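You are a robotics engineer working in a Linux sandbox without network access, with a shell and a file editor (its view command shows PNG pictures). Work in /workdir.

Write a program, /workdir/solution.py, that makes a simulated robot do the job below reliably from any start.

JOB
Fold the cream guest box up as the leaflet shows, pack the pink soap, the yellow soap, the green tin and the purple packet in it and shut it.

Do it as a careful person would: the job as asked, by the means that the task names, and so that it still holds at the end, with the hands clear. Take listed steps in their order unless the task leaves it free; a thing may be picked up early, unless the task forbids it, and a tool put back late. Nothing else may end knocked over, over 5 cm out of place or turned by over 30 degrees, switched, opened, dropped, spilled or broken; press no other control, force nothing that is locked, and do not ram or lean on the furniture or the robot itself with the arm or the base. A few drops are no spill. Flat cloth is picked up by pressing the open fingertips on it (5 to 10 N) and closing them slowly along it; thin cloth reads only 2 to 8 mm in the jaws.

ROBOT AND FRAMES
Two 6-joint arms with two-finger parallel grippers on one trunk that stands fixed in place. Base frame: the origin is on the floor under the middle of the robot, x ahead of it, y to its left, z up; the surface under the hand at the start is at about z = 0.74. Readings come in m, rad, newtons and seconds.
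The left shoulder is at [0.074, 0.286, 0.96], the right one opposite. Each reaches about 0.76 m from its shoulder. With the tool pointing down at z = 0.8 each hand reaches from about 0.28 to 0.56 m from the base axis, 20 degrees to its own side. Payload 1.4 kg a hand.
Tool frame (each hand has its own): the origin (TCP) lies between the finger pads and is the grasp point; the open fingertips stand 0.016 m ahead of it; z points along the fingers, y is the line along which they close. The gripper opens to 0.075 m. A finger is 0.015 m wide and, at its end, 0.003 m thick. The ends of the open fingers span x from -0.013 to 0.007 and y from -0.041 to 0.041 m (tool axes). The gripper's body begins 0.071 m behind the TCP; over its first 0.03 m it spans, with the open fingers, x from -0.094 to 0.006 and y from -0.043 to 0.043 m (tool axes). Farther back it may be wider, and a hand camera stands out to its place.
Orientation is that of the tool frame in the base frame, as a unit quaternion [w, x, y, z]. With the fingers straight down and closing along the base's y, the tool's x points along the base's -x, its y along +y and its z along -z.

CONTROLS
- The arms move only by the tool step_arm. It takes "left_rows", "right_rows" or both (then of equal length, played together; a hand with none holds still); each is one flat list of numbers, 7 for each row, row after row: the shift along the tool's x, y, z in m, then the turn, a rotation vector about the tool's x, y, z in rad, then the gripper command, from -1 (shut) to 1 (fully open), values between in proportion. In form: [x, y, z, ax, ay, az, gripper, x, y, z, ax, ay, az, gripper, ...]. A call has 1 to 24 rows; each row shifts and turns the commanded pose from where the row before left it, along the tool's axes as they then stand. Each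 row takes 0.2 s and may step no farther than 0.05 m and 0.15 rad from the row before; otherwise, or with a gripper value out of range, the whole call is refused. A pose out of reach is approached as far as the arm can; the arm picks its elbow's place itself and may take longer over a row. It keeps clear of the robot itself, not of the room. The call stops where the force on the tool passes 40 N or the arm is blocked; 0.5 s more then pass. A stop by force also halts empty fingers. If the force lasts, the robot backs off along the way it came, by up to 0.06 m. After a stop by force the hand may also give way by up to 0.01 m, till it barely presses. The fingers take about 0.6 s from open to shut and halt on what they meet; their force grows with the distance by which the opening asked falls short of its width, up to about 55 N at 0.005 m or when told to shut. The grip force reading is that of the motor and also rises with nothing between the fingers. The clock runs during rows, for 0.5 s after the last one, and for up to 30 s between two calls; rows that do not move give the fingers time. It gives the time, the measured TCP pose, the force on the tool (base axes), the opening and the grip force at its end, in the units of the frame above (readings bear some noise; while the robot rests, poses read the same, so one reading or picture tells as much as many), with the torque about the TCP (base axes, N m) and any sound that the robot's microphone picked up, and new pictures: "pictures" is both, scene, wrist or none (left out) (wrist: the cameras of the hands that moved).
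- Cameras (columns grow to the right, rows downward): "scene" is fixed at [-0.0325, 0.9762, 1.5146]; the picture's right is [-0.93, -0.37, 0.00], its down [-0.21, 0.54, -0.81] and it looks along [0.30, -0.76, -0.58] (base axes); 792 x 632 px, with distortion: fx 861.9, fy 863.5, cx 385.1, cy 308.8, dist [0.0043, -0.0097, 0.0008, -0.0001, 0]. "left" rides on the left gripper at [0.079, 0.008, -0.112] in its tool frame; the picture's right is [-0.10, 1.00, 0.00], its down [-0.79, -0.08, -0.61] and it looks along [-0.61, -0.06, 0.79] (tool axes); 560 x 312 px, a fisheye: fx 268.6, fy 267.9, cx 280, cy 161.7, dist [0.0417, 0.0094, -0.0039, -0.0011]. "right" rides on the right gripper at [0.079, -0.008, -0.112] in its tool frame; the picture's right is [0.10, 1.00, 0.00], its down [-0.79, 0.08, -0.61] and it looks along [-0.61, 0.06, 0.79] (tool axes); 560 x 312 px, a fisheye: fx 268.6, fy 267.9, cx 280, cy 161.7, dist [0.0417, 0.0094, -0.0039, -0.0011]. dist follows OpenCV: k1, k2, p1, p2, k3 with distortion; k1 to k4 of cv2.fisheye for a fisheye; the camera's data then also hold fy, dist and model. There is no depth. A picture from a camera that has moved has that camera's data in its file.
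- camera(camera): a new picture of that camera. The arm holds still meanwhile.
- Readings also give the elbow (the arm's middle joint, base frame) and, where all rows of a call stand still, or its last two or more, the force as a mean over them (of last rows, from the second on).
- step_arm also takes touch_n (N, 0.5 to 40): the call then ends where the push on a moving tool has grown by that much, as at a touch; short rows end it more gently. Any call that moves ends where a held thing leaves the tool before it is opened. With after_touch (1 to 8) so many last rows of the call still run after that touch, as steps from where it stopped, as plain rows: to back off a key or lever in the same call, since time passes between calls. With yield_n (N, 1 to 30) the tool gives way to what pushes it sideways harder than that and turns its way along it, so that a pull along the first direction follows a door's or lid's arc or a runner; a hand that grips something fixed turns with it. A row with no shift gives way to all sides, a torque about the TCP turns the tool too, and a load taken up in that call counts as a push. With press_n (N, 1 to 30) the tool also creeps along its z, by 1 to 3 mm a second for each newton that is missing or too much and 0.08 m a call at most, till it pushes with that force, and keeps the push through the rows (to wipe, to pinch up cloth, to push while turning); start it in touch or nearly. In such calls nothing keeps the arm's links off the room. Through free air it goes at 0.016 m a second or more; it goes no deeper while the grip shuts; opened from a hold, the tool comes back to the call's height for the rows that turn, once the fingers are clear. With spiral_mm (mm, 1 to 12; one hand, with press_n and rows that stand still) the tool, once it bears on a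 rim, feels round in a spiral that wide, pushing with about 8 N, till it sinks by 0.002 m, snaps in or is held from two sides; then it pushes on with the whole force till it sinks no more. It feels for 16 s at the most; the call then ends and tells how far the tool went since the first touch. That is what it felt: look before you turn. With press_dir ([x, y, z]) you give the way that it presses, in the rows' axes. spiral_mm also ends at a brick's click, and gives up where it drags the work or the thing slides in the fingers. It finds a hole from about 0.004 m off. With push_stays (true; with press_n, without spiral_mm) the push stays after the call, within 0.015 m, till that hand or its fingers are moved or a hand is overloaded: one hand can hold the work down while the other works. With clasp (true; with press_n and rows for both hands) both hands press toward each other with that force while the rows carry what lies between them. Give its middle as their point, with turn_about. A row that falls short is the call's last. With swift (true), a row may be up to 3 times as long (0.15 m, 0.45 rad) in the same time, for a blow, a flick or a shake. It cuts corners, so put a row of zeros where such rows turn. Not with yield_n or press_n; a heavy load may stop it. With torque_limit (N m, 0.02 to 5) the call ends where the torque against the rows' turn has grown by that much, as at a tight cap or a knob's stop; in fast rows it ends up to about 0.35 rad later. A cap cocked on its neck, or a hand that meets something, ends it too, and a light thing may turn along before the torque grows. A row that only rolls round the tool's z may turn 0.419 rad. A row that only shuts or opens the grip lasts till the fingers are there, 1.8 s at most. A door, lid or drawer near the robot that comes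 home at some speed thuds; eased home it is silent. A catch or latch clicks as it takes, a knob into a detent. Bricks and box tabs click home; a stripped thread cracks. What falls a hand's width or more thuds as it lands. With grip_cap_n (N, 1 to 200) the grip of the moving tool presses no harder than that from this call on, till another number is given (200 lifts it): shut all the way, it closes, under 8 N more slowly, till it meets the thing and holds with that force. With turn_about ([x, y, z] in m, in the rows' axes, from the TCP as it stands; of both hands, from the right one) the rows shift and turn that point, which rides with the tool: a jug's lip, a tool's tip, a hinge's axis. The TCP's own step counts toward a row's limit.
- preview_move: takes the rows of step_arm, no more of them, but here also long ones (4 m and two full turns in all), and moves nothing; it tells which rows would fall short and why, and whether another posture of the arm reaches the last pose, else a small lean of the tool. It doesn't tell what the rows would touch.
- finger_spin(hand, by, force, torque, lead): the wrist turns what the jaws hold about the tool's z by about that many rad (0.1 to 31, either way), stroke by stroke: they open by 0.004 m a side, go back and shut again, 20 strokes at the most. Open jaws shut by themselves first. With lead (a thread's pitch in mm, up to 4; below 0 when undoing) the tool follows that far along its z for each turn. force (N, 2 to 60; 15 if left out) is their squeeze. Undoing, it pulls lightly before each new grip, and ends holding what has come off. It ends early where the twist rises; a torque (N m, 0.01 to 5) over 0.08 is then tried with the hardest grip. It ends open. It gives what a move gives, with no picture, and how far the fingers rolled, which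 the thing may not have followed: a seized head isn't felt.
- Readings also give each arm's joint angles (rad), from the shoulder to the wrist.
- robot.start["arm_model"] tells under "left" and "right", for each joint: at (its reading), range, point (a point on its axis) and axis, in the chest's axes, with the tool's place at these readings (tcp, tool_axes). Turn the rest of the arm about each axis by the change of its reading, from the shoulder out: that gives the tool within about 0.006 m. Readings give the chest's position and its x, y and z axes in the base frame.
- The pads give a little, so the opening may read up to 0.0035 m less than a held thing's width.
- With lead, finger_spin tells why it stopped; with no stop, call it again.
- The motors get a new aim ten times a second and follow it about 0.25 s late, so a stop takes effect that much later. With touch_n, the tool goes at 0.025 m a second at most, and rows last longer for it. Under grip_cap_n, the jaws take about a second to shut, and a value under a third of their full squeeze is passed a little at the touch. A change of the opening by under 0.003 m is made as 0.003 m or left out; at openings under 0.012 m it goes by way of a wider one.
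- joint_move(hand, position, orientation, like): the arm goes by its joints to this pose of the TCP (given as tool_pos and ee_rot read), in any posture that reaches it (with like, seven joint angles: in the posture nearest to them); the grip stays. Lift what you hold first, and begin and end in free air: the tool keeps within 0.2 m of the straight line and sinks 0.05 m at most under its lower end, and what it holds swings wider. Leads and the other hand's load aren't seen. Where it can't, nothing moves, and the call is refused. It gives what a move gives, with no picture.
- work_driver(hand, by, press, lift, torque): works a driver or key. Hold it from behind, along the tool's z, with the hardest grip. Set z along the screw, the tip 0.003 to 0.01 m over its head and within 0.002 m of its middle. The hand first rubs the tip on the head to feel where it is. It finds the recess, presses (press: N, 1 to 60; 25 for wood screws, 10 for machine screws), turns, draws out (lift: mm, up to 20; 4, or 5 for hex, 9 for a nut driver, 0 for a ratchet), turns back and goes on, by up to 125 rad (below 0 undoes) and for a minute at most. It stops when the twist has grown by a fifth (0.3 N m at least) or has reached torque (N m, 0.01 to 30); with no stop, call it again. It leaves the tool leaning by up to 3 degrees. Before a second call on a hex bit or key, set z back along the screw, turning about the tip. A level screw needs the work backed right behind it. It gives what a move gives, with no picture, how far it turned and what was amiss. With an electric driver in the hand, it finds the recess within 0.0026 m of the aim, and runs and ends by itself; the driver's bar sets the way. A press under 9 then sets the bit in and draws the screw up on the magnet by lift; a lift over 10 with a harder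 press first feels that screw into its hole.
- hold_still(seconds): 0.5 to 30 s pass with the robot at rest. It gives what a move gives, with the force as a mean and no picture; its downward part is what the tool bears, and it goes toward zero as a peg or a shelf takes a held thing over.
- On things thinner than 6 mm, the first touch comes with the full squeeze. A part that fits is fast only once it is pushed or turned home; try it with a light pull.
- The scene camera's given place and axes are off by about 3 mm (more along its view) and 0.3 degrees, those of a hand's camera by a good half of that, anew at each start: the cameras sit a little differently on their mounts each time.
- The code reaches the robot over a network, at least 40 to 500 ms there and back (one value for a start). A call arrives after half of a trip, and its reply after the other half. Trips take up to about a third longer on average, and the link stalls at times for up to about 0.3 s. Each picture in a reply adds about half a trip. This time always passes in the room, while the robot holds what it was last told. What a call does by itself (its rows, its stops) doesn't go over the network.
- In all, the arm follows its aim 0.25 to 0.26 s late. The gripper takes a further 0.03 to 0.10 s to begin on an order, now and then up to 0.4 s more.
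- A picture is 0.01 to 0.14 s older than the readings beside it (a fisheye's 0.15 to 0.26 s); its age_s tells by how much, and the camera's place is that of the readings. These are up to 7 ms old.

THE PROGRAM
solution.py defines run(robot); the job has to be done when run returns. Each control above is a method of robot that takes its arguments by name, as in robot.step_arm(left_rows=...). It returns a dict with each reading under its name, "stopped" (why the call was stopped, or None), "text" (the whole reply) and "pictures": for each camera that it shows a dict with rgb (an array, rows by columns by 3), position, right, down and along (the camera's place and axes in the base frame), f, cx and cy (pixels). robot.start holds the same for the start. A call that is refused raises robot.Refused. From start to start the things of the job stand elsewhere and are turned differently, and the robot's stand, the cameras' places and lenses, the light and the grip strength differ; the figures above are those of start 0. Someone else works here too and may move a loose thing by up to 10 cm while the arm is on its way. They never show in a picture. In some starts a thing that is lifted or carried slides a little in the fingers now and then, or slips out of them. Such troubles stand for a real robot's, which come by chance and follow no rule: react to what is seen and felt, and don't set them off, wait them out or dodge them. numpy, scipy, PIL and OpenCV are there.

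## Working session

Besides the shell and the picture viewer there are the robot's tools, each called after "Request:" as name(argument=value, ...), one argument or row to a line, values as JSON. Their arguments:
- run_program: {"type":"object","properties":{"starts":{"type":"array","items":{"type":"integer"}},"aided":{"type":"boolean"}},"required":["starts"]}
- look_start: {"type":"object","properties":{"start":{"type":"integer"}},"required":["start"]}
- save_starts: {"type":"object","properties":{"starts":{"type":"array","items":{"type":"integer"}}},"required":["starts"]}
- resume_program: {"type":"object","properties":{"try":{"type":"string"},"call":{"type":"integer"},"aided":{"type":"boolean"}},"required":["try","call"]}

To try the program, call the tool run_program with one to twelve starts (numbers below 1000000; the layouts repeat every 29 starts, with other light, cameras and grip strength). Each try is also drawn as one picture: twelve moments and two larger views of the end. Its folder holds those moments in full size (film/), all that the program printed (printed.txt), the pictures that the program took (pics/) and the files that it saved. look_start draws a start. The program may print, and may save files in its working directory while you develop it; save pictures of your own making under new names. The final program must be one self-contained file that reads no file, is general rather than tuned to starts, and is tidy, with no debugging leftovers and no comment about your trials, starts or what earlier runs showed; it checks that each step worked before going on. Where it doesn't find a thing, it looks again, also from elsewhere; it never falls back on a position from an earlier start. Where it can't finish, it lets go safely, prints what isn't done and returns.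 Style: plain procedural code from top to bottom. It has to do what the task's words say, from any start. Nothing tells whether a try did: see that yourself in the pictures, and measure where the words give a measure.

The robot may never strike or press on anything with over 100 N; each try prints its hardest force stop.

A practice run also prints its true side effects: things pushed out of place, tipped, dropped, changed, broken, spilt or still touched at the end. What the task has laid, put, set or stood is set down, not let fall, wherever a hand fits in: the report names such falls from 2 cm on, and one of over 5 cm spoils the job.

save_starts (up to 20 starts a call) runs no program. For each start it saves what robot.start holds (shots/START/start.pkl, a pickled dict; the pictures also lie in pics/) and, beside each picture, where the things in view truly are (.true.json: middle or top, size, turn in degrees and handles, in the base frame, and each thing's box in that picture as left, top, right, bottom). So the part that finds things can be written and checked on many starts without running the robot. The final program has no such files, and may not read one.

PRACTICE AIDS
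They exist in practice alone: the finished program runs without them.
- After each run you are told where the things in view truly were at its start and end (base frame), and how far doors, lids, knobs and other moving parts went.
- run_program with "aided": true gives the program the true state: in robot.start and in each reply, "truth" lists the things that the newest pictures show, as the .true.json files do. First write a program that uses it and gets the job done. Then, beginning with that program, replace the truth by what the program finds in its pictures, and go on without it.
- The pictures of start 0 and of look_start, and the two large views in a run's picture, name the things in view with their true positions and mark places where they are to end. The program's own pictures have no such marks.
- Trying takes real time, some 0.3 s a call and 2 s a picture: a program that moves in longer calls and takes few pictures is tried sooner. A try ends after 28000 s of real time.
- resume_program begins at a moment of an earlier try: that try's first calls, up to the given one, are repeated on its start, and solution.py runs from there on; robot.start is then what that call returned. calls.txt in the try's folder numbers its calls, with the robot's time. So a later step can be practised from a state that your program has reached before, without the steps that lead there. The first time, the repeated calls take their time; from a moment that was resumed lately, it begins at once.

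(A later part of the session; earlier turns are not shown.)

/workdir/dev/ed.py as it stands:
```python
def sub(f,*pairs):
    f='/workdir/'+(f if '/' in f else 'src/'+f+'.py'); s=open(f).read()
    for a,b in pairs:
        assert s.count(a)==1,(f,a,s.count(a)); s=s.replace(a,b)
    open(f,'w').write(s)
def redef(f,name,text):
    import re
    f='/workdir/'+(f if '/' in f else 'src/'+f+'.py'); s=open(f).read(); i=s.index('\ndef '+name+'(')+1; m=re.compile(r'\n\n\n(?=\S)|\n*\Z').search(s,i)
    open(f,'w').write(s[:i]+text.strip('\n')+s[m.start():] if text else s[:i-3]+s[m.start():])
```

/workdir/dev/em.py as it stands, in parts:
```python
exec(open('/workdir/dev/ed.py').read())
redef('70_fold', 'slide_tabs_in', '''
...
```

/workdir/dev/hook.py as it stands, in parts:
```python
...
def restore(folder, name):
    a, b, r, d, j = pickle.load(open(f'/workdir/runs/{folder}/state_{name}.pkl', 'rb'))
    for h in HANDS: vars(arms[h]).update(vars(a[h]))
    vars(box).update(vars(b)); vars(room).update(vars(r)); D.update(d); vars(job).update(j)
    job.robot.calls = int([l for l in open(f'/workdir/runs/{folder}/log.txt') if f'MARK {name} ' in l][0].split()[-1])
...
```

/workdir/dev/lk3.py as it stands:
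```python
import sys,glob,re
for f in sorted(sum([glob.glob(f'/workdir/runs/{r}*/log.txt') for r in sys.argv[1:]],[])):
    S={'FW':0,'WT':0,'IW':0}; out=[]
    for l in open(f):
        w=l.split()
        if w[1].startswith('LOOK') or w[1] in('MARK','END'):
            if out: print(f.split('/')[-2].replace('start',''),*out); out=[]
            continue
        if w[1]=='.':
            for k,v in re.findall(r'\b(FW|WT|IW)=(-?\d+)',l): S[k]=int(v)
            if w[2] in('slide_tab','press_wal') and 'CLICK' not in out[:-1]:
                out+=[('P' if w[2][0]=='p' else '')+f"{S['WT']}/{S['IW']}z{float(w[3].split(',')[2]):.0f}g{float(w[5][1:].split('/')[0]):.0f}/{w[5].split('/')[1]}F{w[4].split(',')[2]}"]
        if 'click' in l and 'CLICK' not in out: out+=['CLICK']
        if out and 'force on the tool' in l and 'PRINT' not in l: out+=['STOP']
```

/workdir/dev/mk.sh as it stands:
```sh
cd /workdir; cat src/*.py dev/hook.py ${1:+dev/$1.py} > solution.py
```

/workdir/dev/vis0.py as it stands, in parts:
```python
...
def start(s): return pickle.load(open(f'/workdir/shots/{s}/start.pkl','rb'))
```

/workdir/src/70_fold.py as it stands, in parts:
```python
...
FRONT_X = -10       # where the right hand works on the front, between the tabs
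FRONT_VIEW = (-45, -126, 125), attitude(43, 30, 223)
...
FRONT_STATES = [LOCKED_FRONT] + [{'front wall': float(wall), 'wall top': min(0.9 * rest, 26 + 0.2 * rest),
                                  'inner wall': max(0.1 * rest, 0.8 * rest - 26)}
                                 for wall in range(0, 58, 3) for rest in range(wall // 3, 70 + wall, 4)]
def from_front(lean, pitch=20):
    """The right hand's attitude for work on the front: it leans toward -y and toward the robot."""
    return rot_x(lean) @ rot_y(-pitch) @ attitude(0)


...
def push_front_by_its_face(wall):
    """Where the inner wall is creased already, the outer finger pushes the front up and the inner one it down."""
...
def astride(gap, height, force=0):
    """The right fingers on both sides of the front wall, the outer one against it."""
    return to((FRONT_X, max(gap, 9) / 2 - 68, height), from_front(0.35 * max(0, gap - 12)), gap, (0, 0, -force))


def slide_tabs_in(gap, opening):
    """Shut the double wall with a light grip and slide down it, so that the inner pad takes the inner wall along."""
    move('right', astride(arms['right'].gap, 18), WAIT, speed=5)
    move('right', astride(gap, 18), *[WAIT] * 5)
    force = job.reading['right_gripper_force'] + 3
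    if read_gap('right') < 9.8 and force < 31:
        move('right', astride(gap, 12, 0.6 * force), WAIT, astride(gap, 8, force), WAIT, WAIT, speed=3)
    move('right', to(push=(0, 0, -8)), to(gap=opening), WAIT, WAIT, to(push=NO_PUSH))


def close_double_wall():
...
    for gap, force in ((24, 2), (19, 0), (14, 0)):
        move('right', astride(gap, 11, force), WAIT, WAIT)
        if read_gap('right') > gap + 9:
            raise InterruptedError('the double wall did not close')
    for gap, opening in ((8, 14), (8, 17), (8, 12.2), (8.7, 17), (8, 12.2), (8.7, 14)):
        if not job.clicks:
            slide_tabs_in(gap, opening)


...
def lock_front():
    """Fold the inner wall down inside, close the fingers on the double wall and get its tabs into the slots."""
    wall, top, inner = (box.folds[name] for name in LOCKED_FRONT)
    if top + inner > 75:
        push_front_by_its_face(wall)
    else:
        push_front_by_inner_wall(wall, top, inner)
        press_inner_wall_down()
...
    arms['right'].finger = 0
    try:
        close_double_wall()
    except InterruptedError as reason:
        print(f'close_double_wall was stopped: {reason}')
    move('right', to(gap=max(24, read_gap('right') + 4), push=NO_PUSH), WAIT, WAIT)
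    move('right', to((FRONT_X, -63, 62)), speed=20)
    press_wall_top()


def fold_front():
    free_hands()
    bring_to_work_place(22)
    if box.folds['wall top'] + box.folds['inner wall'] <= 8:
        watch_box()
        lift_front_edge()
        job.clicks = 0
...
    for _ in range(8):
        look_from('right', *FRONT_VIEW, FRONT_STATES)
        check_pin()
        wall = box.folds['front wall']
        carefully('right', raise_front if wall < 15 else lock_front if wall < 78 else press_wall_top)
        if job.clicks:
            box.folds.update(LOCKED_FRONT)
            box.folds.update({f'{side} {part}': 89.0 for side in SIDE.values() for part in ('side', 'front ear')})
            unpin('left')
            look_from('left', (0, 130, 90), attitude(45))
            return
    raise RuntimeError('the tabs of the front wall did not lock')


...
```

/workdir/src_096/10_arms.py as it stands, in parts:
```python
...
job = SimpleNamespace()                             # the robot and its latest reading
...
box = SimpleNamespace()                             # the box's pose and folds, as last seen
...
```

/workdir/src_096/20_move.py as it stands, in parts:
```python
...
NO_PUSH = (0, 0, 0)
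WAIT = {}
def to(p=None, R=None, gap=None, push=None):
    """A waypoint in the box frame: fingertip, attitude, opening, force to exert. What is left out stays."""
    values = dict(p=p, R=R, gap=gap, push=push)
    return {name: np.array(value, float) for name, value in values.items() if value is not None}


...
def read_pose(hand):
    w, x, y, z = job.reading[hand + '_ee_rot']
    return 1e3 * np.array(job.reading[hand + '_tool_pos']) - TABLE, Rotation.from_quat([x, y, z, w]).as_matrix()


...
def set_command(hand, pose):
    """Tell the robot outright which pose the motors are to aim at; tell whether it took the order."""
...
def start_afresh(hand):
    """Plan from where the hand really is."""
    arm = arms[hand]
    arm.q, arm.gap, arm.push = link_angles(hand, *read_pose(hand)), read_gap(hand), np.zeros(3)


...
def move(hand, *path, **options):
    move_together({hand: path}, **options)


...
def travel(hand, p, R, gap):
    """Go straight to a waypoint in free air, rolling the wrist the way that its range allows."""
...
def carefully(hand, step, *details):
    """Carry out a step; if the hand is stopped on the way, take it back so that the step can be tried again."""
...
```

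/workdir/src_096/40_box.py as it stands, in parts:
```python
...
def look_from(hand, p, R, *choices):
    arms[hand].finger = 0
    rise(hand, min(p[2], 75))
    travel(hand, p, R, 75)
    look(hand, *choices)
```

```bash
cd /workdir; python3 dev/lk3.py 097 | cut -c1-330; grep PRINT runs/097*/log.txt | grep -v "practice ends" | cut -c10-170; for d in runs/097*; do echo $d $(grep "close_dou r" $d/log.txt | awk '{split($4,a,","); printf "z%.0f%s ", a[3], $6}'); done; for s in 255 189; do grep -B3 -A3 "force on the tool" runs/097_start$s/log.txt | grep -v PRINT | cut -c1-130; done
```

```text
097_180 86/75z14g18/26F-3 70/110z13g9/8F-6 P70/108z45g0/37F21 P70/108z85g0/37F-1
097_180 P70/106z45g0/35F18 P70/106z85g0/35F-1
097_180 P70/106z45g0/40F20 P70/106z84g0/40F-1
097_180 P70/104z45g0/39F19 P70/104z84g0/40F-1
097_180 P58/67z42g0/37F19 P56/62z85g0/37F-2
097_180 71/102z6g13/6F-4 71/110z6g9/36F-0 71/102z10g14/2F-4 71/102z9g14/2F-2 71/110z10g9/7F0 CLICK 80/101z8g9/8F9
097_189 75/92z11g16/12F-1 69/111z12g9/42F-4 P59/66z43g0/43F18 P57/59z86g0/44F-1
097_189 70/108z15g14/0F-1 70/110z15g9/29F0 70/105z13g14/0F-1 70/105z16g14/0F0 70/111z16g9/9F0 CLICK 80/100z15g9/10F15 STOP
097_217 75/93z11g16/15F-4 70/110z12g9/21F-4 P59/66z42g0/43F18 P56/58z86g0/42F-0
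097_217 72/99z10g14/2F-3 70/110z10g9/36F-3 70/106z13g14/0F-1 70/106z16g14/0F-0 70/110z16g9/11F2 CLICK 80/101z14g9/12F16
097_236 85/78z15g17/32F-2 70/110z14g9/22F-4 P70/108z45g0/43F20 P70/108z87g0/44F-1
097_236 P70/106z46g0/41F21 P70/106z87g0/41F0
097_236 P70/106z45g0/40F20 P70/106z86g0/41F-0
097_236 P70/105z46g0/40F20 P70/105z87g0/40F-1
097_236 P70/105z46g0/42F20 P70/105z88g0/42F-1
097_236 P70/105z46g0/44F19 P70/105z89g0/44F-1
097_236 71/102z12g12/8F-6 71/110z12g9/14F1 CLICK 80/100z11g9/15F16
097_245 74/95z11g15/10F-5 70/110z11g9/21F-3 P56/68z44g0/46F18 P56/58z85g0/46F0
097_245 70/108z16g14/0F-1 70/110z16g9/7F1 CLICK 80/100z12g9/8F12
097_255 89/72z12g18/31F-3 74/93z12g15/45F-3 P58/68z43g0/43F20 P56/62z85g0/43F-0
097_255 72/103z9g12/8F-5 72/110z9g9/13F-0 CLICK 80/100z10g9/13F15 STOP
097_257 76/93z12g15/12F-4 71/109z12g9/31F-2 P71/108z45g0/42F20 P71/108z85g0/41F0
097_257 71/106z15g14/0F-1 71/110z15g9/39F0 71/106z13g14/0F-2 71/106z16g14/0F-0 71/110z16g9/10F0 CLICK 81/100z15g9/11F16
097_263 72/100z13g13/6F-2 69/111z13g9/33F-1 P59/66z41g0/41F18 P57/61z84g0/41F-0
097_263 71/102z9g13/8F-6 71/109z9g9/28F0 71/109z15g14/0F-0 71/109z17g14/1F-1 71/109z16g9/8F1 CLICK 80/101z12g9/30F13
start189/log.txt:731 PRINT close_double_wall was stopped: stopped in row 2 (right hand): the force on the tool passed its limit at 40 N (the readings are from af
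start245/log.txt:292 PRINT turn_up was stopped: the right side is not between the fingers
start255/log.txt:588 PRINT raise_front was stopped: stopped in row 7 (left hand): the force on the tool passed its limit at 40 N (the readings are from after the
start255/log.txt:693 PRINT close_double_wall was stopped: stopped in row 3 (right hand): the force on the tool passed its limit at 40 N (the readings are from af
start257/log.txt:420 PRINT turn_up was stopped: the right side is not between the fingers
start257/log.txt:461 PRINT turn_up was stopped: the right side is not between the fingers
start257/log.txt:524 PRINT overbend was stopped: the right side is not between the fingers
runs/097_start180 z12g23.8/3 z12g20.7/15 z12g19.6/46 z6g25.1/0 z6g19.4/2 z6g13.4/5
runs/097_start189 z11g24.5/3 z11g20.9/17 z11g15.8/12 z9g23.8/1 z9g19.1/2 z9g14.0/0
runs/097_start217 z11g23.4/4 z10g21.1/20 z11g16.4/20 z8g25.2/1 z8g19.4/1 z9g14.4/2
runs/097_start236 z13g22.9/4 z13g20.4/12 z13g18.9/50 z10g24.4/1 z11g18.9/1 z11g12.6/9
runs/097_start245 z10g24.1/2 z9g21.2/18 z11g14.8/11 z6g23.9/1 z6g19.3/2 z6g13.9/0
runs/097_start255 z12g23.1/3 z12g20.2/14 z12g19.2/50 z9g25.0/1 z9g19.1/1 z9g13.0/11
runs/097_start257 z12g23.8/3 z12g20.5/16 z12g16.2/26 z4g25.4/0 z11g19.1/0 z11g14.2/0
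runs/097_start263 z12g22.6/4 z12g20.5/17 z13g13.3/6 z6g24.2/1 z8g17.4/2 z8g13.0/8
581 . scoop r:0.1,-148.5,3.2 F2,0,-2 g26.7/0 pin0,1,26  
583 . scoop r:-0.2,-142.7,0.8 F-1,-2,0 g26.7/0 pin-0,0,23  
584 . scoop r:-0.2,-142.7,0.8 F-1,-1,0 g26.7/0 pin0,-0,24  
584    !! s ['stopped in row 7 (left hand): the force on the tool passed its limit at 40 N (the readings are from after the stop)'
591 . let_go r:-16.2,-159.4,54.4 F2,2,-3 g16.4/0 pin0,-0,26 box2,3,-0 IW=7
594 LOOK25 377,147,0 e-0.4,-0.0,0.1 632/0.70/38  FW=1(0) WT=12 IW=5(7)
603 . scoop r:0.0,-156.7,10.5 F-3,-2,1 g26.1/0 pin-2,-1,22  
--
687 . slide_tab r:-10.5,-64.2,8.8 F1,-1,-0 g9.1/13 pin-1,-0,24  RS=88 IW=110
687    !! s ['heard: click, click']
690 . slide_tab r:-9.1,-64.9,9.6 F0,0,15 g9.2/13 pin-1,-1,22  WT=80 IW=100
690    !! s ['stopped in row 3 (right hand): the force on the tool passed its limit at 40 N (the readings are from after the stop)
694 . lock_fron r:-11.8,-65.9,2.3 F0,1,2 g24.2/0 pin-1,0,25  IW=98
696 . lock_fron r:-10.3,-63.5,62.4 F-1,-1,-1 g24.2/0 pin-1,0,26  
700 . press_wal r:-10.0,-62.6,43.1 F0,-1,18 g0.0/40 pin-0,1,24  WT=85 IW=94
725 . slide_tab r:-10.5,-66.4,15.7 F0,-0,0 g9.0/9 pin0,0,25  IW=111
725    !! s ['heard: click, click']
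728 . slide_tab r:-11.4,-64.6,14.9 F-0,-1,15 g9.4/10 pin1,1,26  RS=88 WT=80 IW=100
728    !! s ['stopped in row 2 (right hand): the force on the tool passed its limit at 40 N (the readings are from after the stop)
733 . lock_fron r:-12.4,-68.9,4.4 F-1,-1,1 g24.5/0 pin-1,-0,25  IW=99
734 . lock_fron r:-9.1,-63.9,62.4 F-2,-5,-1 g24.5/0 pin0,1,25  
739 . press_wal r:-13.4,-59.1,42.5 F0,-1,18 g0.0/40 pin-1,0,24  LS=89 WT=86 IW=93
```

```bash
cd /workdir && export OMP_NUM_THREADS=1 OPENBLAS_NUM_THREADS=1 && python3 - <<'E'
exec(open('dev/ed.py').read())
sub('70_fold',("astride(gap, 11, force)","astride(gap, 10, force)"),
("""    move('right', to(push=(0, 0, -8)), to(gap=opening), WAIT, WAIT, to(push=NO_PUSH))
""","""    move('right', to(push=NO_PUSH if job.clicks else (0, 0, -5)), WAIT, WAIT, to(gap=opening), WAIT, WAIT,
         to(push=NO_PUSH))
"""),
("""    if top + inner > 75:
        push_front_by_its_face(wall)
""","""    if wall > 78:
        travel('right', (FRONT_X, -63, 62), from_front(0), 24)
        move('right', WAIT, to((FRONT_X, -63, 16)), speed=12)
    elif top + inner > 75:
        push_front_by_its_face(wall)
"""),
("""        wall = box.folds['front wall']
        carefully('right', raise_front if wall < 15 else lock_front if wall < 78 else press_wall_top)
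""","""        carefully('right', raise_front if box.folds['front wall'] < 15 else lock_front)
"""))
E
grep -n "def look_from" -A12 src/*.py | cut -d- -f3-; for s in 236 180; do grep -n "MARK lock_front\|LOOK" runs/097_start$s/log.txt | tail -10 | head -4| cut -c1-120; done; head -3 runs/097_start236/calls.txt
```

```text
src/40_box.py:264:def look_from(hand, p, R, *choices):
    arms[hand].finger = 0
    rise(hand, min(p[2], 75))
    travel(hand, p, R, 75)
    look(hand, *choices)
156:626 LOOK27 384,143,2 e0.6,-0.9,-0.2 639/0.70/30  FW=33(35) WT=33(38) IW=9(2)
157:626 MARK lock_front call 353
173:664 LOOK28 384,142,2 e0.7,-0.9,0.0 507/0.66/20  FW=91(90) WT=89(70) IW=88(107)
176:679 LOOK29 384,142,2 e0.6,-0.8,0.1 510/0.67/20  FW=90(89) WT=88(70) IW=89(106)
137:634 LOOK25 374,143,1 e-0.3,0.3,0.5 646/0.72/43  FW=-0(0) WT=10 IW=3(1)
149:665 LOOK26 373,143,1 e0.7,0.2,0.4 674/0.70/12  FW=30(32) WT=34(39) IW=10(5)
150:665 MARK lock_front call 347
166:706 LOOK27 373,143,1 e-0.1,0.4,0.4 506/0.63/9  FW=91(90) WT=95(70) IW=91(107)
1 0.1 s camera
2 6.2 s step_arm
3 8.5 s step_arm
```

```bash
cd /workdir && awk '$2>655 && $2<668' runs/097_start236/calls.txt; awk '$2>698 && $2<710' runs/097_start180/calls.txt; cat > dev/x12.py <<'E'
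def main():
    folder = '097_start236' if job.robot.start['time_s'] < 690 else '097_start180'
    restore(folder, 'lock_front'); job.clicks = 0
    set_command('right', read_pose('right')); start_afresh('right')
    for _ in range(3):
        look_from('right', *FRONT_VIEW, FRONT_STATES)
        if job.clicks: break
        carefully('right', lock_front)
E
sh dev/mk.sh x12
```

```text
368 656.5 s step_arm
369 659.5 s step_arm
370 661.6 s step_arm
371 664.0 s step_arm
372 664.2 s camera
373 664.6 s camera
374 665.0 s camera
363 700.9 s step_arm
364 703.1 s step_arm
365 705.5 s step_arm
366 705.9 s camera
367 706.4 s camera
368 707.1 s camera
```

Request:
resume_program(
  try="097_start236",
  call=371,
  aided=true,
)

```text
start 236: the program ran to its end; ended at 702 s after 23 calls; force stops 0; side effects: guest box is still touched; picture: runs/098_start236/film.png
truly, at the start (base frame, m): cream guest box middle [0.478, 0.199, 0.741], turned -18.0 degrees; pink soap middle [0.398, -0.18, 0.756], turned 12.0 degrees; cream guest box inside top [0.479, 0.201, 0.743], turned -18.0 degrees; yellow soap middle [0.48, -0.163, 0.756], turned 12.0 degrees; green tin middle [0.383, -0.105, 0.755], turned 12.0 degrees; purple packet middle [0.465, -0.088, 0.756], turned 12.0 degrees; cherry wood tray middle [0.432, -0.134, 0.746], turned 12.0 degrees; cream guest box left front ear middle [0.351, 0.148, 0.741], turned to -0.0 degrees (shut 90.0, open 0.0); cream guest box left side middle [0.377, 0.232, 0.741], turned to 0.0 degrees (shut 90.0, open 0.0); cream guest box wall top middle [0.445, 0.095, 0.741], turned to -0.0 degrees (shut 90.0, open 0.0); cream guest box inner wall middle [0.438, 0.074, 0.741], turned to 0.0 degrees (shut 90.0,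 open 0.0); cream guest box front wall middle [0.452, 0.117, 0.741], turned to -0.0 degrees (shut 90.0, open 0.0); cream guest box left back ear middle [0.404, 0.313, 0.741], turned to 0.0 degrees (shut 90.0, open 0.0); cream guest box back wall middle [0.505, 0.281, 0.741], turned to -0.0 degrees (shut 90.0, open 0.0); cream guest box right front ear middle [0.552, 0.083, 0.741], turned to -0.0 degrees (shut 90.0, open 0.0); cream guest box right side middle [0.58, 0.166, 0.741], turned to 0.0 degrees (shut 90.0, open 0.0)
truly, at the end (base frame, m): cream guest box middle [0.382, 0.151, 0.741], turned 2.0 degrees; pink soap middle [0.398, -0.18, 0.756], turned 12.0 degrees; cream guest box inside top [0.382, 0.153, 0.743], turned 2.0 degrees; yellow soap middle [0.48, -0.163, 0.756], turned 12.0 degrees; green tin middle [0.383, -0.105, 0.755], turned 12.0 degrees; purple packet middle [0.465, -0.088, 0.756], turned 12.0 degrees; cream guest box left back ear middle [0.315, 0.213, 0.761], turned to 87.3 degrees (shut 90.0, open 0.0); cream guest box back wall middle [0.379, 0.238, 0.742], turned to 0.0 degrees (shut 90.0, open 0.0); cream guest box left side middle [0.295, 0.149, 0.761], turned to 88.7 degrees (shut 90.0, open 0.0); cream guest box inner wall middle [0.384, 0.092, 0.762], turned to 93.3 degrees (shut 90.0, open 0.0); cream guest box right back ear middle [0.444, 0.218, 0.761], turned to 87.3 degrees (shut 90.0, open 0.0); cream guest box wall top middle [0.384, 0.088, 0.781], turned to 85.6 degrees (shut 90.0, open 0.0); cream guest box front wall middle [0.384, 0.085, 0.761], turned to 89.2 degrees (shut 90.0, open 0.0); cream guest box left front ear middle [0.321, 0.086, 0.761], turned to 89.5 degrees (shut 90.0, open 0.0); cream guest box right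 side middle [0.469, 0.154, 0.761], turned to 88.7 degrees (shut 90.0, open 0.0); cream guest box lid middle [0.376, 0.319, 0.742], turned to -0.0 degrees (shut 90.0, open 0.0)
truly, parts that move: cream guest box left front ear turns from 90 (shut) to 0 (open) degrees: -0 at the start, -17.2 to 146.5 on the way, 89.5 at the end; cream guest box left side turns from 90 (shut) to 0 (open) degrees: 0 at the start, 0 to 143.9 on the way, 88.7 at the end; cream guest box wall top turns from 90 (shut) to 0 (open) degrees: -0 at the start, -0.2 to 98.1 on the way, 85.6 at the end; cream guest box inner wall turns from 90 (shut) to 0 (open) degrees: 0 at the start, -3.8 to 110.7 on the way, 93.3 at the end; cream guest box front wall turns from 90 (shut) to 0 (open) degrees: -0 at the start, -1.1 to 90 on the way, 89.2 at the end; cream guest box left back ear turns from 90 (shut) to 0 (open) degrees: 0 at the start, -17.6 to 146.7 on the way, 87.3 at the end; cream guest box back wall turns from 90 (shut) to 0 (open) degrees: -0 at the start, -0.3 to 0.8 on the way, 0 at the end; cream guest box right front ear turns from 90 (shut) to 0 (open) degrees: -0 at the start, -21 to 146.5 on the way, 89.5 at the end
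```

Request:
resume_program(
  try="097_start180",
  call=365,
  aided=true,
)

```text
start 180: the program ran to its end; ended at 766 s after 28 calls; force stops 0; side effects: guest box is still touched; picture: runs/099_start180/film.png
truly, at the start (base frame, m): cream guest box middle [0.41, 0.105, 0.741], turned 7.0 degrees; pink soap middle [0.299, -0.165, 0.756], turned -81.0 degrees; cream guest box inside top [0.409, 0.107, 0.743], turned 7.0 degrees; yellow soap middle [0.313, -0.248, 0.756], turned -81.0 degrees; green tin middle [0.374, -0.153, 0.755], turned -81.0 degrees; purple packet middle [0.388, -0.236, 0.756], turned -81.0 degrees; cream guest box left side middle [0.304, 0.093, 0.741], turned to 0.0 degrees (shut 90.0, open 0.0); cream guest box left front ear middle [0.315, 0.006, 0.741], turned to -0.0 degrees (shut 90.0, open 0.0); cherry wood tray middle [0.343, -0.2, 0.746], turned -81.0 degrees; cream guest box left back ear middle [0.294, 0.178, 0.741], turned to 0.0 degrees (shut 90.0, open 0.0); cream guest box front wall middle [0.42, 0.02, 0.741], turned to -0.0 degrees (shut 90.0, open 0.0); cream guest box wall top middle [0.422, -0.003, 0.741], turned to -0.0 degrees (shut 90.0, open 0.0); cream guest box inner wall middle [0.425, -0.025, 0.741], turned to 0.0 degrees (shut 90.0, open 0.0); cream guest box back wall middle [0.399, 0.191, 0.741], turned to -0.0 degrees (shut 90.0, open 0.0); cream guest box left lid wing middle [0.294, 0.262, 0.741], turned to 0.0 degrees (shut 90.0, open 0.0); cream guest box lid middle [0.39, 0.271, 0.741], turned to 0.0 degrees (shut 90.0, open 0.0)
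truly, at the end (base frame, m): cream guest box middle [0.368, 0.149, 0.741], turned 1.0 degrees; pink soap middle [0.299, -0.165, 0.756], turned -81.0 degrees; cream guest box inside top [0.368, 0.151, 0.743], turned 1.0 degrees; yellow soap middle [0.313, -0.248, 0.756], turned -81.0 degrees; green tin middle [0.374, -0.153, 0.755], turned -81.0 degrees; purple packet middle [0.388, -0.236, 0.756], turned -81.0 degrees; cream guest box left back ear middle [0.302, 0.213, 0.761], turned to 86.1 degrees (shut 90.0, open 0.0); cream guest box back wall middle [0.366, 0.235, 0.741], turned to 0.0 degrees (shut 90.0, open 0.0); cream guest box left side middle [0.281, 0.148, 0.761], turned to 88.4 degrees (shut 90.0, open 0.0); cream guest box right back ear middle [0.432, 0.214, 0.761], turned to 87.1 degrees (shut 90.0, open 0.0); cream guest box inner wall middle [0.369, 0.089, 0.762], turned to 96.5 degrees (shut 90.0, open 0.0); cream guest box wall top middle [0.369, 0.085, 0.781], turned to 82.3 degrees (shut 90.0, open 0.0); cream guest box front wall middle [0.369, 0.082, 0.761], turned to 89.3 degrees (shut 90.0, open 0.0); cream guest box left front ear middle [0.306, 0.085, 0.762], turned to 89.5 degrees (shut 90.0, open 0.0); cream guest box right side middle [0.455, 0.15, 0.761], turned to 88.4 degrees (shut 90.0, open 0.0); cream guest box lid middle [0.365, 0.316, 0.742], turned to -0.0 degrees (shut 90.0, open 0.0)
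truly, parts that move: cream guest box left side turns from 90 (shut) to 0 (open) degrees: 0 at the start, 0 to 141.1 on the way, 88.4 at the end; cream guest box left front ear turns from 90 (shut) to 0 (open) degrees: -0 at the start, -10.4 to 146.6 on the way, 89.5 at the end; cream guest box left back ear turns from 90 (shut) to 0 (open) degrees: 0 at the start, -10.7 to 146.3 on the way, 86.1 at the end; cream guest box front wall turns from 90 (shut) to 0 (open) degrees: -0 at the start, -2.1 to 90 on the way, 89.3 at the end; cream guest box wall top turns from 90 (shut) to 0 (open) degrees: -0 at the start, -0.2 to 98.1 on the way, 82.3 at the end; cream guest box inner wall turns from 90 (shut) to 0 (open) degrees: 0 at the start, -1 to 111 on the way, 96.5 at the end; cream guest box back wall turns from 90 (shut) to 0 (open) degrees: -0 at the start, -0.2 to 0.6 on the way, 0 at the end; cream guest box left lid wing turns from 90 (shut) to 0 (open) degrees: 0 at the start, 0 to 0 on the way, 0 at the end
```

```bash
cd /workdir; cat runs/098*/log.txt runs/099*/log.txt | cut -c1-130
```

```text
666 LOOK28 384,142,2 e0.5,-0.8,0.1 512/0.68/18  FW=90(90) WT=88(70) IW=90(107)
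666 MARK lock_front call 358
676 . lock_fron r:-11.2,-63.7,16.9 F0,1,2 g24.4/0 pin0,1,23  LS=88 lfe=90 rfe=90 FW=90 WT=70 IW=106
677 . close_dou r:-16.3,-63.3,3.2 F1,1,2 g24.4/0 pin-1,1,25  
678 . close_dou r:-9.7,-59.2,10.9 F-1,-2,0 g19.2/0 pin-1,-0,25  
679 . close_dou r:-10.4,-61.7,10.3 F-1,1,0 g14.4/0 pin1,-0,25  
681 . slide_tab r:-10.8,-63.0,16.0 F-1,0,-1 g14.4/0 pin-1,-2,25  
683 . slide_tab r:-10.9,-64.1,16.6 F-1,-0,0 g8.9/22 pin-0,0,23  IW=111
683    !! s ['heard: click, click']
685 . slide_tab r:-13.1,-66.4,10.7 F-1,0,27 g8.9/24 pin0,0,22  RS=88 WT=80 IW=100
689 . slide_tab r:-9.6,-63.6,15.4 F-1,0,0 g14.1/0 pin-0,1,25  
690 . lock_fron r:-10.1,-63.8,13.8 F-1,-0,1 g24.1/0 pin1,0,25  
691 . lock_fron r:-8.7,-62.0,63.9 F-2,-4,-0 g24.1/0 pin1,-0,24  
696 . press_wal r:-11.7,-60.8,43.9 F-0,-1,18 g0.0/43 pin-1,0,24  WT=85 IW=94
698 . press_wal r:-8.5,-62.2,84.9 F-1,-1,-1 g0.0/43 pin1,0,24  
700 LOOK29 384,142,2 e0.4,-0.9,0.1 487/0.64/5  FW=87(89) WT=88(86) IW=95(93)
700 END cpu 10 
708 LOOK27 375,143,1 e-2.0,0.7,0.3 553/0.69/15  FW=88(90) WT=86(70) IW=92(107)
708 MARK lock_front call 352
719 . lock_fron r:-10.6,-63.7,15.0 F-0,0,0 g24.4/0 pin-0,-0,22 box-2,1,0 LS=88 lfe=90 rfe=90 FW=90 WT=70 IW=106
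720 . close_dou r:-13.7,-62.5,3.6 F1,1,-0 g24.4/0 pin-0,-1,22 box-2,1,0 
722 . close_dou r:-9.0,-60.0,9.6 F-1,0,0 g19.6/0 pin-0,-0,22 box-2,1,0 
723 . close_dou r:-10.3,-61.6,10.9 F0,-2,-0 g14.5/0 pin-1,-0,23 box-2,1,0 
724 . slide_tab r:-10.6,-62.1,15.8 F-0,-0,-0 g14.5/0 pin-0,-1,22 box-2,1,0 
726 . slide_tab r:-9.8,-64.3,16.1 F0,-1,-1 g8.8/20 pin-0,1,23 box-2,1,0 IW=111
726    !! s ['heard: click, click']
729 . slide_tab r:-11.3,-64.2,13.0 F-2,-1,25 g9.0/21 pin-1,0,22 box-2,1,0 RS=88 WT=81 IW=100
732 . slide_tab r:-10.4,-65.2,8.1 F-0,-1,-0 g14.1/0 pin1,-0,24 box-2,1,0 
734 . lock_fron r:-11.9,-66.5,5.9 F-0,-1,1 g24.2/0 pin1,0,24 box-2,1,0 
735 . lock_fron r:-9.5,-62.1,62.5 F-0,-1,-1 g24.2/0 pin1,1,23 box-2,1,0 
740 . press_wal r:-11.1,-61.2,43.4 F1,-1,17 g0.0/39 pin1,-0,22 box-2,1,0 IW=97
742 . press_wal r:-9.2,-63.0,85.2 F1,1,-1 g0.0/39 pin1,0,24 box-2,1,0 WT=82
764 LOOK28 372,142,1 e1.1,1.2,0.4 491/0.53/2 505/0.60/0 610/0.66/13  LS=83(88) FW=88(89) WT=88(82) IW=94(96)
764 END cpu 25 
```

```bash
cd /workdir && export OMP_NUM_THREADS=1 OPENBLAS_NUM_THREADS=1 && cat src/*.py > solution.py && python3 dev/lint.py && cp -r src src_100 && diff dev/banked_088.py solution.py
```

```text
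lines 2352 long []
unused set()
suspect []
1637c1637
< def slide_tabs_in():
---
> def slide_tabs_in(gap, opening):
1639,1644c1639,1656
<     move('right', astride(14, 18), WAIT, speed=5)
<     move('right', astride(8, 18), *[WAIT] * 5)
<     if read_gap('right') < 9.8:
<         force = min(job.reading['right_gripper_force'] + 3, 20)
<         move('right', astride(8, 12, 0.6 * force), WAIT, astride(8, 8, force), WAIT, WAIT, speed=3)
<     move('right', to(push=(0, 0, -8)), to(gap=14), WAIT, WAIT, to(push=NO_PUSH))
---
>     move('right', astride(arms['right'].gap, 18), WAIT, speed=5)
>     move('right', astride(gap, 18), *[WAIT] * 5)
>     force = job.reading['right_gripper_force'] + 3
>     if read_gap('right') < 9.8 and force < 31:
>         move('right', astride(gap, 12, 0.6 * force), WAIT, astride(gap, 8, force), WAIT, WAIT, speed=3)
>     move('right', to(push=NO_PUSH if job.clicks else (0, 0, -5)), WAIT, WAIT, to(gap=opening), WAIT, WAIT,
>          to(push=NO_PUSH))
> 
> 
> def close_double_wall():
>     """The fingertips stay just off the base. How hard they grip depends on the opening that they shut from."""
>     for gap, force in ((24, 2), (19, 0), (14, 0)):
>         move('right', astride(gap, 10, force), WAIT, WAIT)
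>         if read_gap('right') > gap + 9:
>             raise InterruptedError('the double wall did not close')
>     for gap, opening in ((8, 14), (8, 17), (8, 12.2), (8.7, 17), (8, 12.2), (8.7, 14)):
>         if not job.clicks:
>             slide_tabs_in(gap, opening)
1656c1668,1671
<     if top + inner > 75:
---
>     if wall > 78:
>         travel('right', (FRONT_X, -63, 62), from_front(0), 24)
>         move('right', WAIT, to((FRONT_X, -63, 16)), speed=12)
>     elif top + inner > 75:
1660a1676
>         move('right', to((FRONT_X, -45, 14), from_front(4), 28, (0, -2, -3)), WAIT)
1662,1669c1678,1682
<     for gap, height in ((32, 14), (25, 12), (19, 11), (14, 10)):
<         move('right', astride(gap, height, 5), WAIT, WAIT)
<         if read_gap('right') > gap + 7:
<             raise InterruptedError('the double wall did not close')
<     for _ in range(6):
<         if not job.clicks:
<             slide_tabs_in()
<     move('right', to(gap=24, push=NO_PUSH), WAIT, WAIT)
---
>     try:
>         close_double_wall()
>     except InterruptedError as reason:
>         print(f'close_double_wall was stopped: {reason}')
>     move('right', to(gap=max(24, read_gap('right') + 4), push=NO_PUSH), WAIT, WAIT)
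1681c1694
<     pin('left', (-24, 24, CARD), attitude(0, 27, 90), 24)
---
>     pin('left', (-24, 24, CARD), attitude(0, 27, 90), 22)
1685,1686c1698
<         wall = box.folds['front wall']
<         carefully('right', raise_front if wall < 15 else lock_front if wall < 78 else press_wall_top)
---
>         carefully('right', raise_front if box.folds['front wall'] < 15 else lock_front)
```

Request:
run_program(
  starts=[266,267,268,269,270,271,272,273,274,275,276,277],
)

```text
start 266: the program ran to its end; ended at 1428 s after 738 calls; force stops 0; side effects: none; picture: runs/100_start266/film.png
truly, at the start (base frame, m): cream guest box middle [0.485, 0.198, 0.741], turned -7.0 degrees; pink soap middle [0.438, -0.264, 0.756], turned 48.0 degrees; cream guest box inside top [0.485, 0.199, 0.743], turned -7.0 degrees; yellow soap middle [0.494, -0.202, 0.756], turned 48.0 degrees; green tin middle [0.381, -0.213, 0.755], turned 48.0 degrees; purple packet middle [0.438, -0.151, 0.756], turned 48.0 degrees; muddy handkerchief middle [0.147, -0.582, 0.761], its own corners [[0.267, -0.502, 0.761], [0.074, -0.462, 0.761], [0.033, -0.657, 0.761], [0.226, -0.697, 0.761]], 100% lying open; cream guest box left front ear middle [0.368, 0.124, 0.741], turned to -0.0 degrees (shut 90.0, open 0.0); cream guest box inner wall middle [0.468, 0.067, 0.741], turned to 0.0 degrees (shut 90.0, open 0.0); cream guest box left side middle [0.379, 0.211, 0.741], turned to 0.0 degrees (shut 90.0, open 0.0); cream guest box wall top middle [0.471, 0.089, 0.741], turned to -0.0 degrees (shut 90.0, open 0.0); cream guest box front wall middle [0.474, 0.112, 0.741], turned to -0.0 degrees (shut 90.0, open 0.0); damp guest towel middle [0.502, -0.622, 0.775],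 its own corners [[0.593, -0.591, 0.763], [0.494, -0.536, 0.763], [0.344, -0.714, 0.763], [0.599, -0.728, 0.764]], 49% lying open; cream guest box left back ear middle [0.39, 0.296, 0.741], turned to 0.0 degrees (shut 90.0, open 0.0); cherry wood tray middle [0.438, -0.208, 0.746], turned 48.0 degrees; cream guest box right front ear middle [0.579, 0.098, 0.741], turned to -0.0 degrees (shut 90.0, open 0.0)
truly, at the end (base frame, m): cream guest box middle [0.379, 0.087, 0.741], turned -9.0 degrees; cream guest box inside top [0.38, 0.089, 0.743], turned -9.0 degrees; cherry wood tray middle [0.438, -0.208, 0.746], turned 48.0 degrees; cream guest box wall top middle [0.37, 0.024, 0.78], turned to 95.0 degrees (shut 90.0, open 0.0); cream guest box front wall middle [0.37, 0.021, 0.761], turned to 89.3 degrees (shut 90.0, open 0.0); cream guest box left front ear middle [0.308, 0.034, 0.761], turned to 89.5 degrees (shut 90.0, open 0.0); cream guest box inner wall middle [0.371, 0.028, 0.761], turned to 83.9 degrees (shut 90.0, open 0.0); cream guest box back wall middle [0.389, 0.154, 0.761], turned to 87.0 degrees (shut 90.0, open 0.0); cream guest box left lid wing middle [0.3, 0.105, 0.763], turned to 91.5 degrees (shut 90.0, open 0.0); cream guest box left side middle [0.294, 0.1, 0.761], turned to 90.0 degrees (shut 90.0, open 0.0); cream guest box lid middle [0.38, 0.094, 0.777], turned to 96.1 degrees (shut 90.0, open 0.0); cream guest box right side middle [0.465, 0.074, 0.761], turned to 89.7 degrees (shut 90.0, open 0.0); muddy handkerchief middle [0.147, -0.582, 0.761], its own corners [[0.267, -0.502, 0.761], [0.074, -0.462, 0.761], [0.033, -0.657, 0.761], [0.226, -0.697, 0.761]], 100% lying open
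truly, parts that move: cream guest box left front ear turns from 90 (shut) to 0 (open) degrees: -0 at the start, -10.5 to 146.6 on the way, 89.5 at the end; cream guest box inner wall turns from 90 (shut) to 0 (open) degrees: 0 at the start, -3.4 to 110.2 on the way, 83.9 at the end; cream guest box left side turns from 90 (shut) to 0 (open) degrees: 0 at the start, 0 to 141.2 on the way, 90 at the end; cream guest box wall top turns from 90 (shut) to 0 (open) degrees: -0 at the start, -0.1 to 98.4 on the way, 95 at the end; cream guest box front wall turns from 90 (shut) to 0 (open) degrees: -0 at the start, -1.4 to 90 on the way, 89.3 at the end; cream guest box left back ear turns from 90 (shut) to 0 (open) degrees: 0 at the start, -10.9 to 146.3 on the way, 89.3 at the end; cream guest box right front ear turns from 90 (shut) to 0 (open) degrees: -0 at the start, -26.4 to 147 on the way, 89.5 at the end; cream guest box left lid wing turns from 90 (shut) to 0 (open) degrees: 0 at the start, 0 to 154.3 on the way, 91.5 at the end
slide_by_side was stopped: the left side is not between the fingers
the box is folded, packed and shut

start 267: the program ran to its end; ended at 1422 s after 739 calls; force stops 0; side effects: none; picture: runs/100_start267/film.png
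truly, at the start (base frame, m): cream guest box middle [0.41, 0.105, 0.741], turned 7.0 degrees; pink soap middle [0.299, -0.165, 0.756], turned -81.0 degrees; cream guest box inside top [0.409, 0.107, 0.743], turned 7.0 degrees; yellow soap middle [0.313, -0.248, 0.756], turned -81.0 degrees; green tin middle [0.374, -0.153, 0.755], turned -81.0 degrees; purple packet middle [0.388, -0.236, 0.756], turned -81.0 degrees; cream guest box left side middle [0.304, 0.093, 0.741], turned to 0.0 degrees (shut 90.0, open 0.0); cream guest box left front ear middle [0.315, 0.006, 0.741], turned to -0.0 degrees (shut 90.0, open 0.0); cream guest box left back ear middle [0.294, 0.178, 0.741], turned to 0.0 degrees (shut 90.0, open 0.0); cream guest box front wall middle [0.42, 0.02, 0.741], turned to -0.0 degrees (shut 90.0, open 0.0); cream guest box back wall middle [0.399, 0.191, 0.741], turned to -0.0 degrees (shut 90.0, open 0.0); cream guest box wall top middle [0.422, -0.003, 0.741], turned to -0.0 degrees (shut 90.0, open 0.0); cherry wood tray middle [0.343, -0.2, 0.746], turned -81.0 degrees; cream guest box inner wall middle [0.425, -0.025, 0.741], turned to 0.0 degrees (shut 90.0, open 0.0); cream guest box left lid wing middle [0.294, 0.262, 0.741], turned to 0.0 degrees (shut 90.0, open 0.0); cream guest box lid middle [0.39, 0.271, 0.741], turned to 0.0 degrees (shut 90.0, open 0.0)
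truly, at the end (base frame, m): cream guest box middle [0.366, 0.096, 0.741], turned 0.0 degrees; cream guest box inside top [0.366, 0.098, 0.743], turned 0.0 degrees; cherry wood tray middle [0.343, -0.2, 0.746], turned -81.0 degrees; cream guest box wall top middle [0.365, 0.033, 0.78], turned to 94.9 degrees (shut 90.0, open 0.0); cream guest box left front ear middle [0.303, 0.033, 0.761], turned to 89.5 degrees (shut 90.0, open 0.0); cream guest box front wall middle [0.365, 0.029, 0.761], turned to 89.3 degrees (shut 90.0, open 0.0); cream guest box back wall middle [0.366, 0.164, 0.761], turned to 87.0 degrees (shut 90.0, open 0.0); cream guest box inner wall middle [0.365, 0.037, 0.761], turned to 84.0 degrees (shut 90.0, open 0.0); cream guest box left lid wing middle [0.284, 0.102, 0.763], turned to 92.0 degrees (shut 90.0, open 0.0); cream guest box lid middle [0.366, 0.103, 0.777], turned to 96.1 degrees (shut 90.0, open 0.0); cream guest box left side middle [0.279, 0.097, 0.761], turned to 90.0 degrees (shut 90.0, open 0.0); cream guest box right side middle [0.452, 0.096, 0.761], turned to 89.7 degrees (shut 90.0, open 0.0)
truly, parts that move: cream guest box left side turns from 90 (shut) to 0 (open) degrees: 0 at the start, 0 to 143.3 on the way, 90 at the end; cream guest box left front ear turns from 90 (shut) to 0 (open) degrees: -0 at the start, -15 to 146.4 on the way, 89.5 at the end; cream guest box left back ear turns from 90 (shut) to 0 (open) degrees: 0 at the start, -16.2 to 147.2 on the way, 89.3 at the end; cream guest box front wall turns from 90 (shut) to 0 (open) degrees: -0 at the start, -2 to 90.8 on the way, 89.3 at the end; cream guest box back wall turns from 90 (shut) to 0 (open) degrees: -0 at the start, -0.2 to 90.7 on the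 way, 87 at the end; cream guest box wall top turns from 90 (shut) to 0 (open) degrees: -0 at the start, -0.1 to 98.7 on the way, 94.9 at the end; cream guest box inner wall turns from 90 (shut) to 0 (open) degrees: 0 at the start, -3.2 to 110.9 on the way, 84 at the end; cream guest box left lid wing turns from 90 (shut) to 0 (open) degrees: 0 at the start, 0 to 155.1 on the way, 92 at the end
the box is folded, packed and shut

start 268: the program ran to its end; ended at 1346 s after 769 calls; force stops 0; side effects: none; picture: runs/100_start268/film.png
truly, at the start (base frame, m): cream guest box middle [0.403, 0.089, 0.741], turned 25.0 degrees; pink soap middle [0.398, -0.178, 0.756], turned -123.0 degrees; cream guest box inside top [0.403, 0.091, 0.743], turned 25.0 degrees; yellow soap middle [0.352, -0.249, 0.756], turned -123.0 degrees; green tin middle [0.462, -0.219, 0.755], turned -123.0 degrees; purple packet middle [0.416, -0.29, 0.756], turned -123.0 degrees; cream guest box left side middle [0.307, 0.045, 0.741], turned to 0.0 degrees (shut 90.0, open 0.0); cherry wood tray middle [0.407, -0.234, 0.746], turned -123.0 degrees; cream guest box left back ear middle [0.272, 0.123, 0.741], turned to 0.0 degrees (shut 90.0, open 0.0); cream guest box left front ear middle [0.344, -0.034, 0.741], turned to -0.0 degrees (shut 90.0, open 0.0); cream guest box back wall middle [0.368, 0.168, 0.741], turned to -0.0 degrees (shut 90.0, open 0.0); cream guest box front wall middle [0.439, 0.011, 0.741], turned to -0.0 degrees (shut 90.0, open 0.0); cream guest box left lid wing middle [0.245, 0.203, 0.741], turned to 0.0 degrees (shut 90.0, open 0.0); cream guest box wall top middle [0.449, -0.01, 0.741], turned to -0.0 degrees (shut 90.0, open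 0.0); cream guest box inner wall middle [0.458, -0.03, 0.741], turned to 0.0 degrees (shut 90.0, open 0.0); cream guest box lid middle [0.334, 0.241, 0.741], turned to 0.0 degrees (shut 90.0, open 0.0)
truly, at the end (base frame, m): cream guest box middle [0.379, 0.065, 0.741], turned -10.0 degrees; cream guest box inside top [0.379, 0.066, 0.743], turned -10.0 degrees; cherry wood tray middle [0.407, -0.234, 0.746], turned -123.0 degrees; cream guest box wall top middle [0.368, 0.002, 0.78], turned to 95.0 degrees (shut 90.0, open 0.0); cream guest box front wall middle [0.367, -0.001, 0.761], turned to 89.3 degrees (shut 90.0, open 0.0); cream guest box left back ear middle [0.326, 0.138, 0.761], turned to 89.3 degrees (shut 90.0, open 0.0); cream guest box inner wall middle [0.369, 0.006, 0.761], turned to 84.0 degrees (shut 90.0, open 0.0); cream guest box left front ear middle [0.307, 0.013, 0.761], turned to 89.5 degrees (shut 90.0, open 0.0); cream guest box back wall middle [0.39, 0.131, 0.761], turned to 87.0 degrees (shut 90.0, open 0.0); cream guest box left lid wing middle [0.299, 0.084, 0.763], turned to 91.8 degrees (shut 90.0, open 0.0); cream guest box left side middle [0.294, 0.08, 0.761], turned to 89.8 degrees (shut 90.0, open 0.0); cream guest box lid middle [0.38, 0.072, 0.777], turned to 96.1 degrees (shut 90.0, open 0.0); cream guest box right side middle [0.464, 0.05, 0.761], turned to 89.8 degrees (shut 90.0, open 0.0)
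truly, parts that move: cream guest box left side turns from 90 (shut) to 0 (open) degrees: 0 at the start, 0 to 142.3 on the way, 89.8 at the end; cream guest box left back ear turns from 90 (shut) to 0 (open) degrees: 0 at the start, -13.3 to 146.5 on the way, 89.3 at the end; cream guest box left front ear turns from 90 (shut) to 0 (open) degrees: -0 at the start, -13 to 146.7 on the way, 89.5 at the end; cream guest box back wall turns from 90 (shut) to 0 (open) degrees: -0 at the start, -0.2 to 90.7 on the way, 87 at the end; cream guest box front wall turns from 90 (shut) to 0 (open) degrees: -0 at the start, -1.8 to 90.7 on the way, 89.3 at the end; cream guest box left lid wing turns from 90 (shut) to 0 (open) degrees: 0 at the start, 0 to 155.1 on the way, 91.8 at the end; cream guest box wall top turns from 90 (shut) to 0 (open) degrees: -0 at the start, -0.1 to 98.4 on the way, 95 at the end; cream guest box inner wall turns from 90 (shut) to 0 (open) degrees: 0 at the start, 0 to 110.7 on the way, 84 at the end
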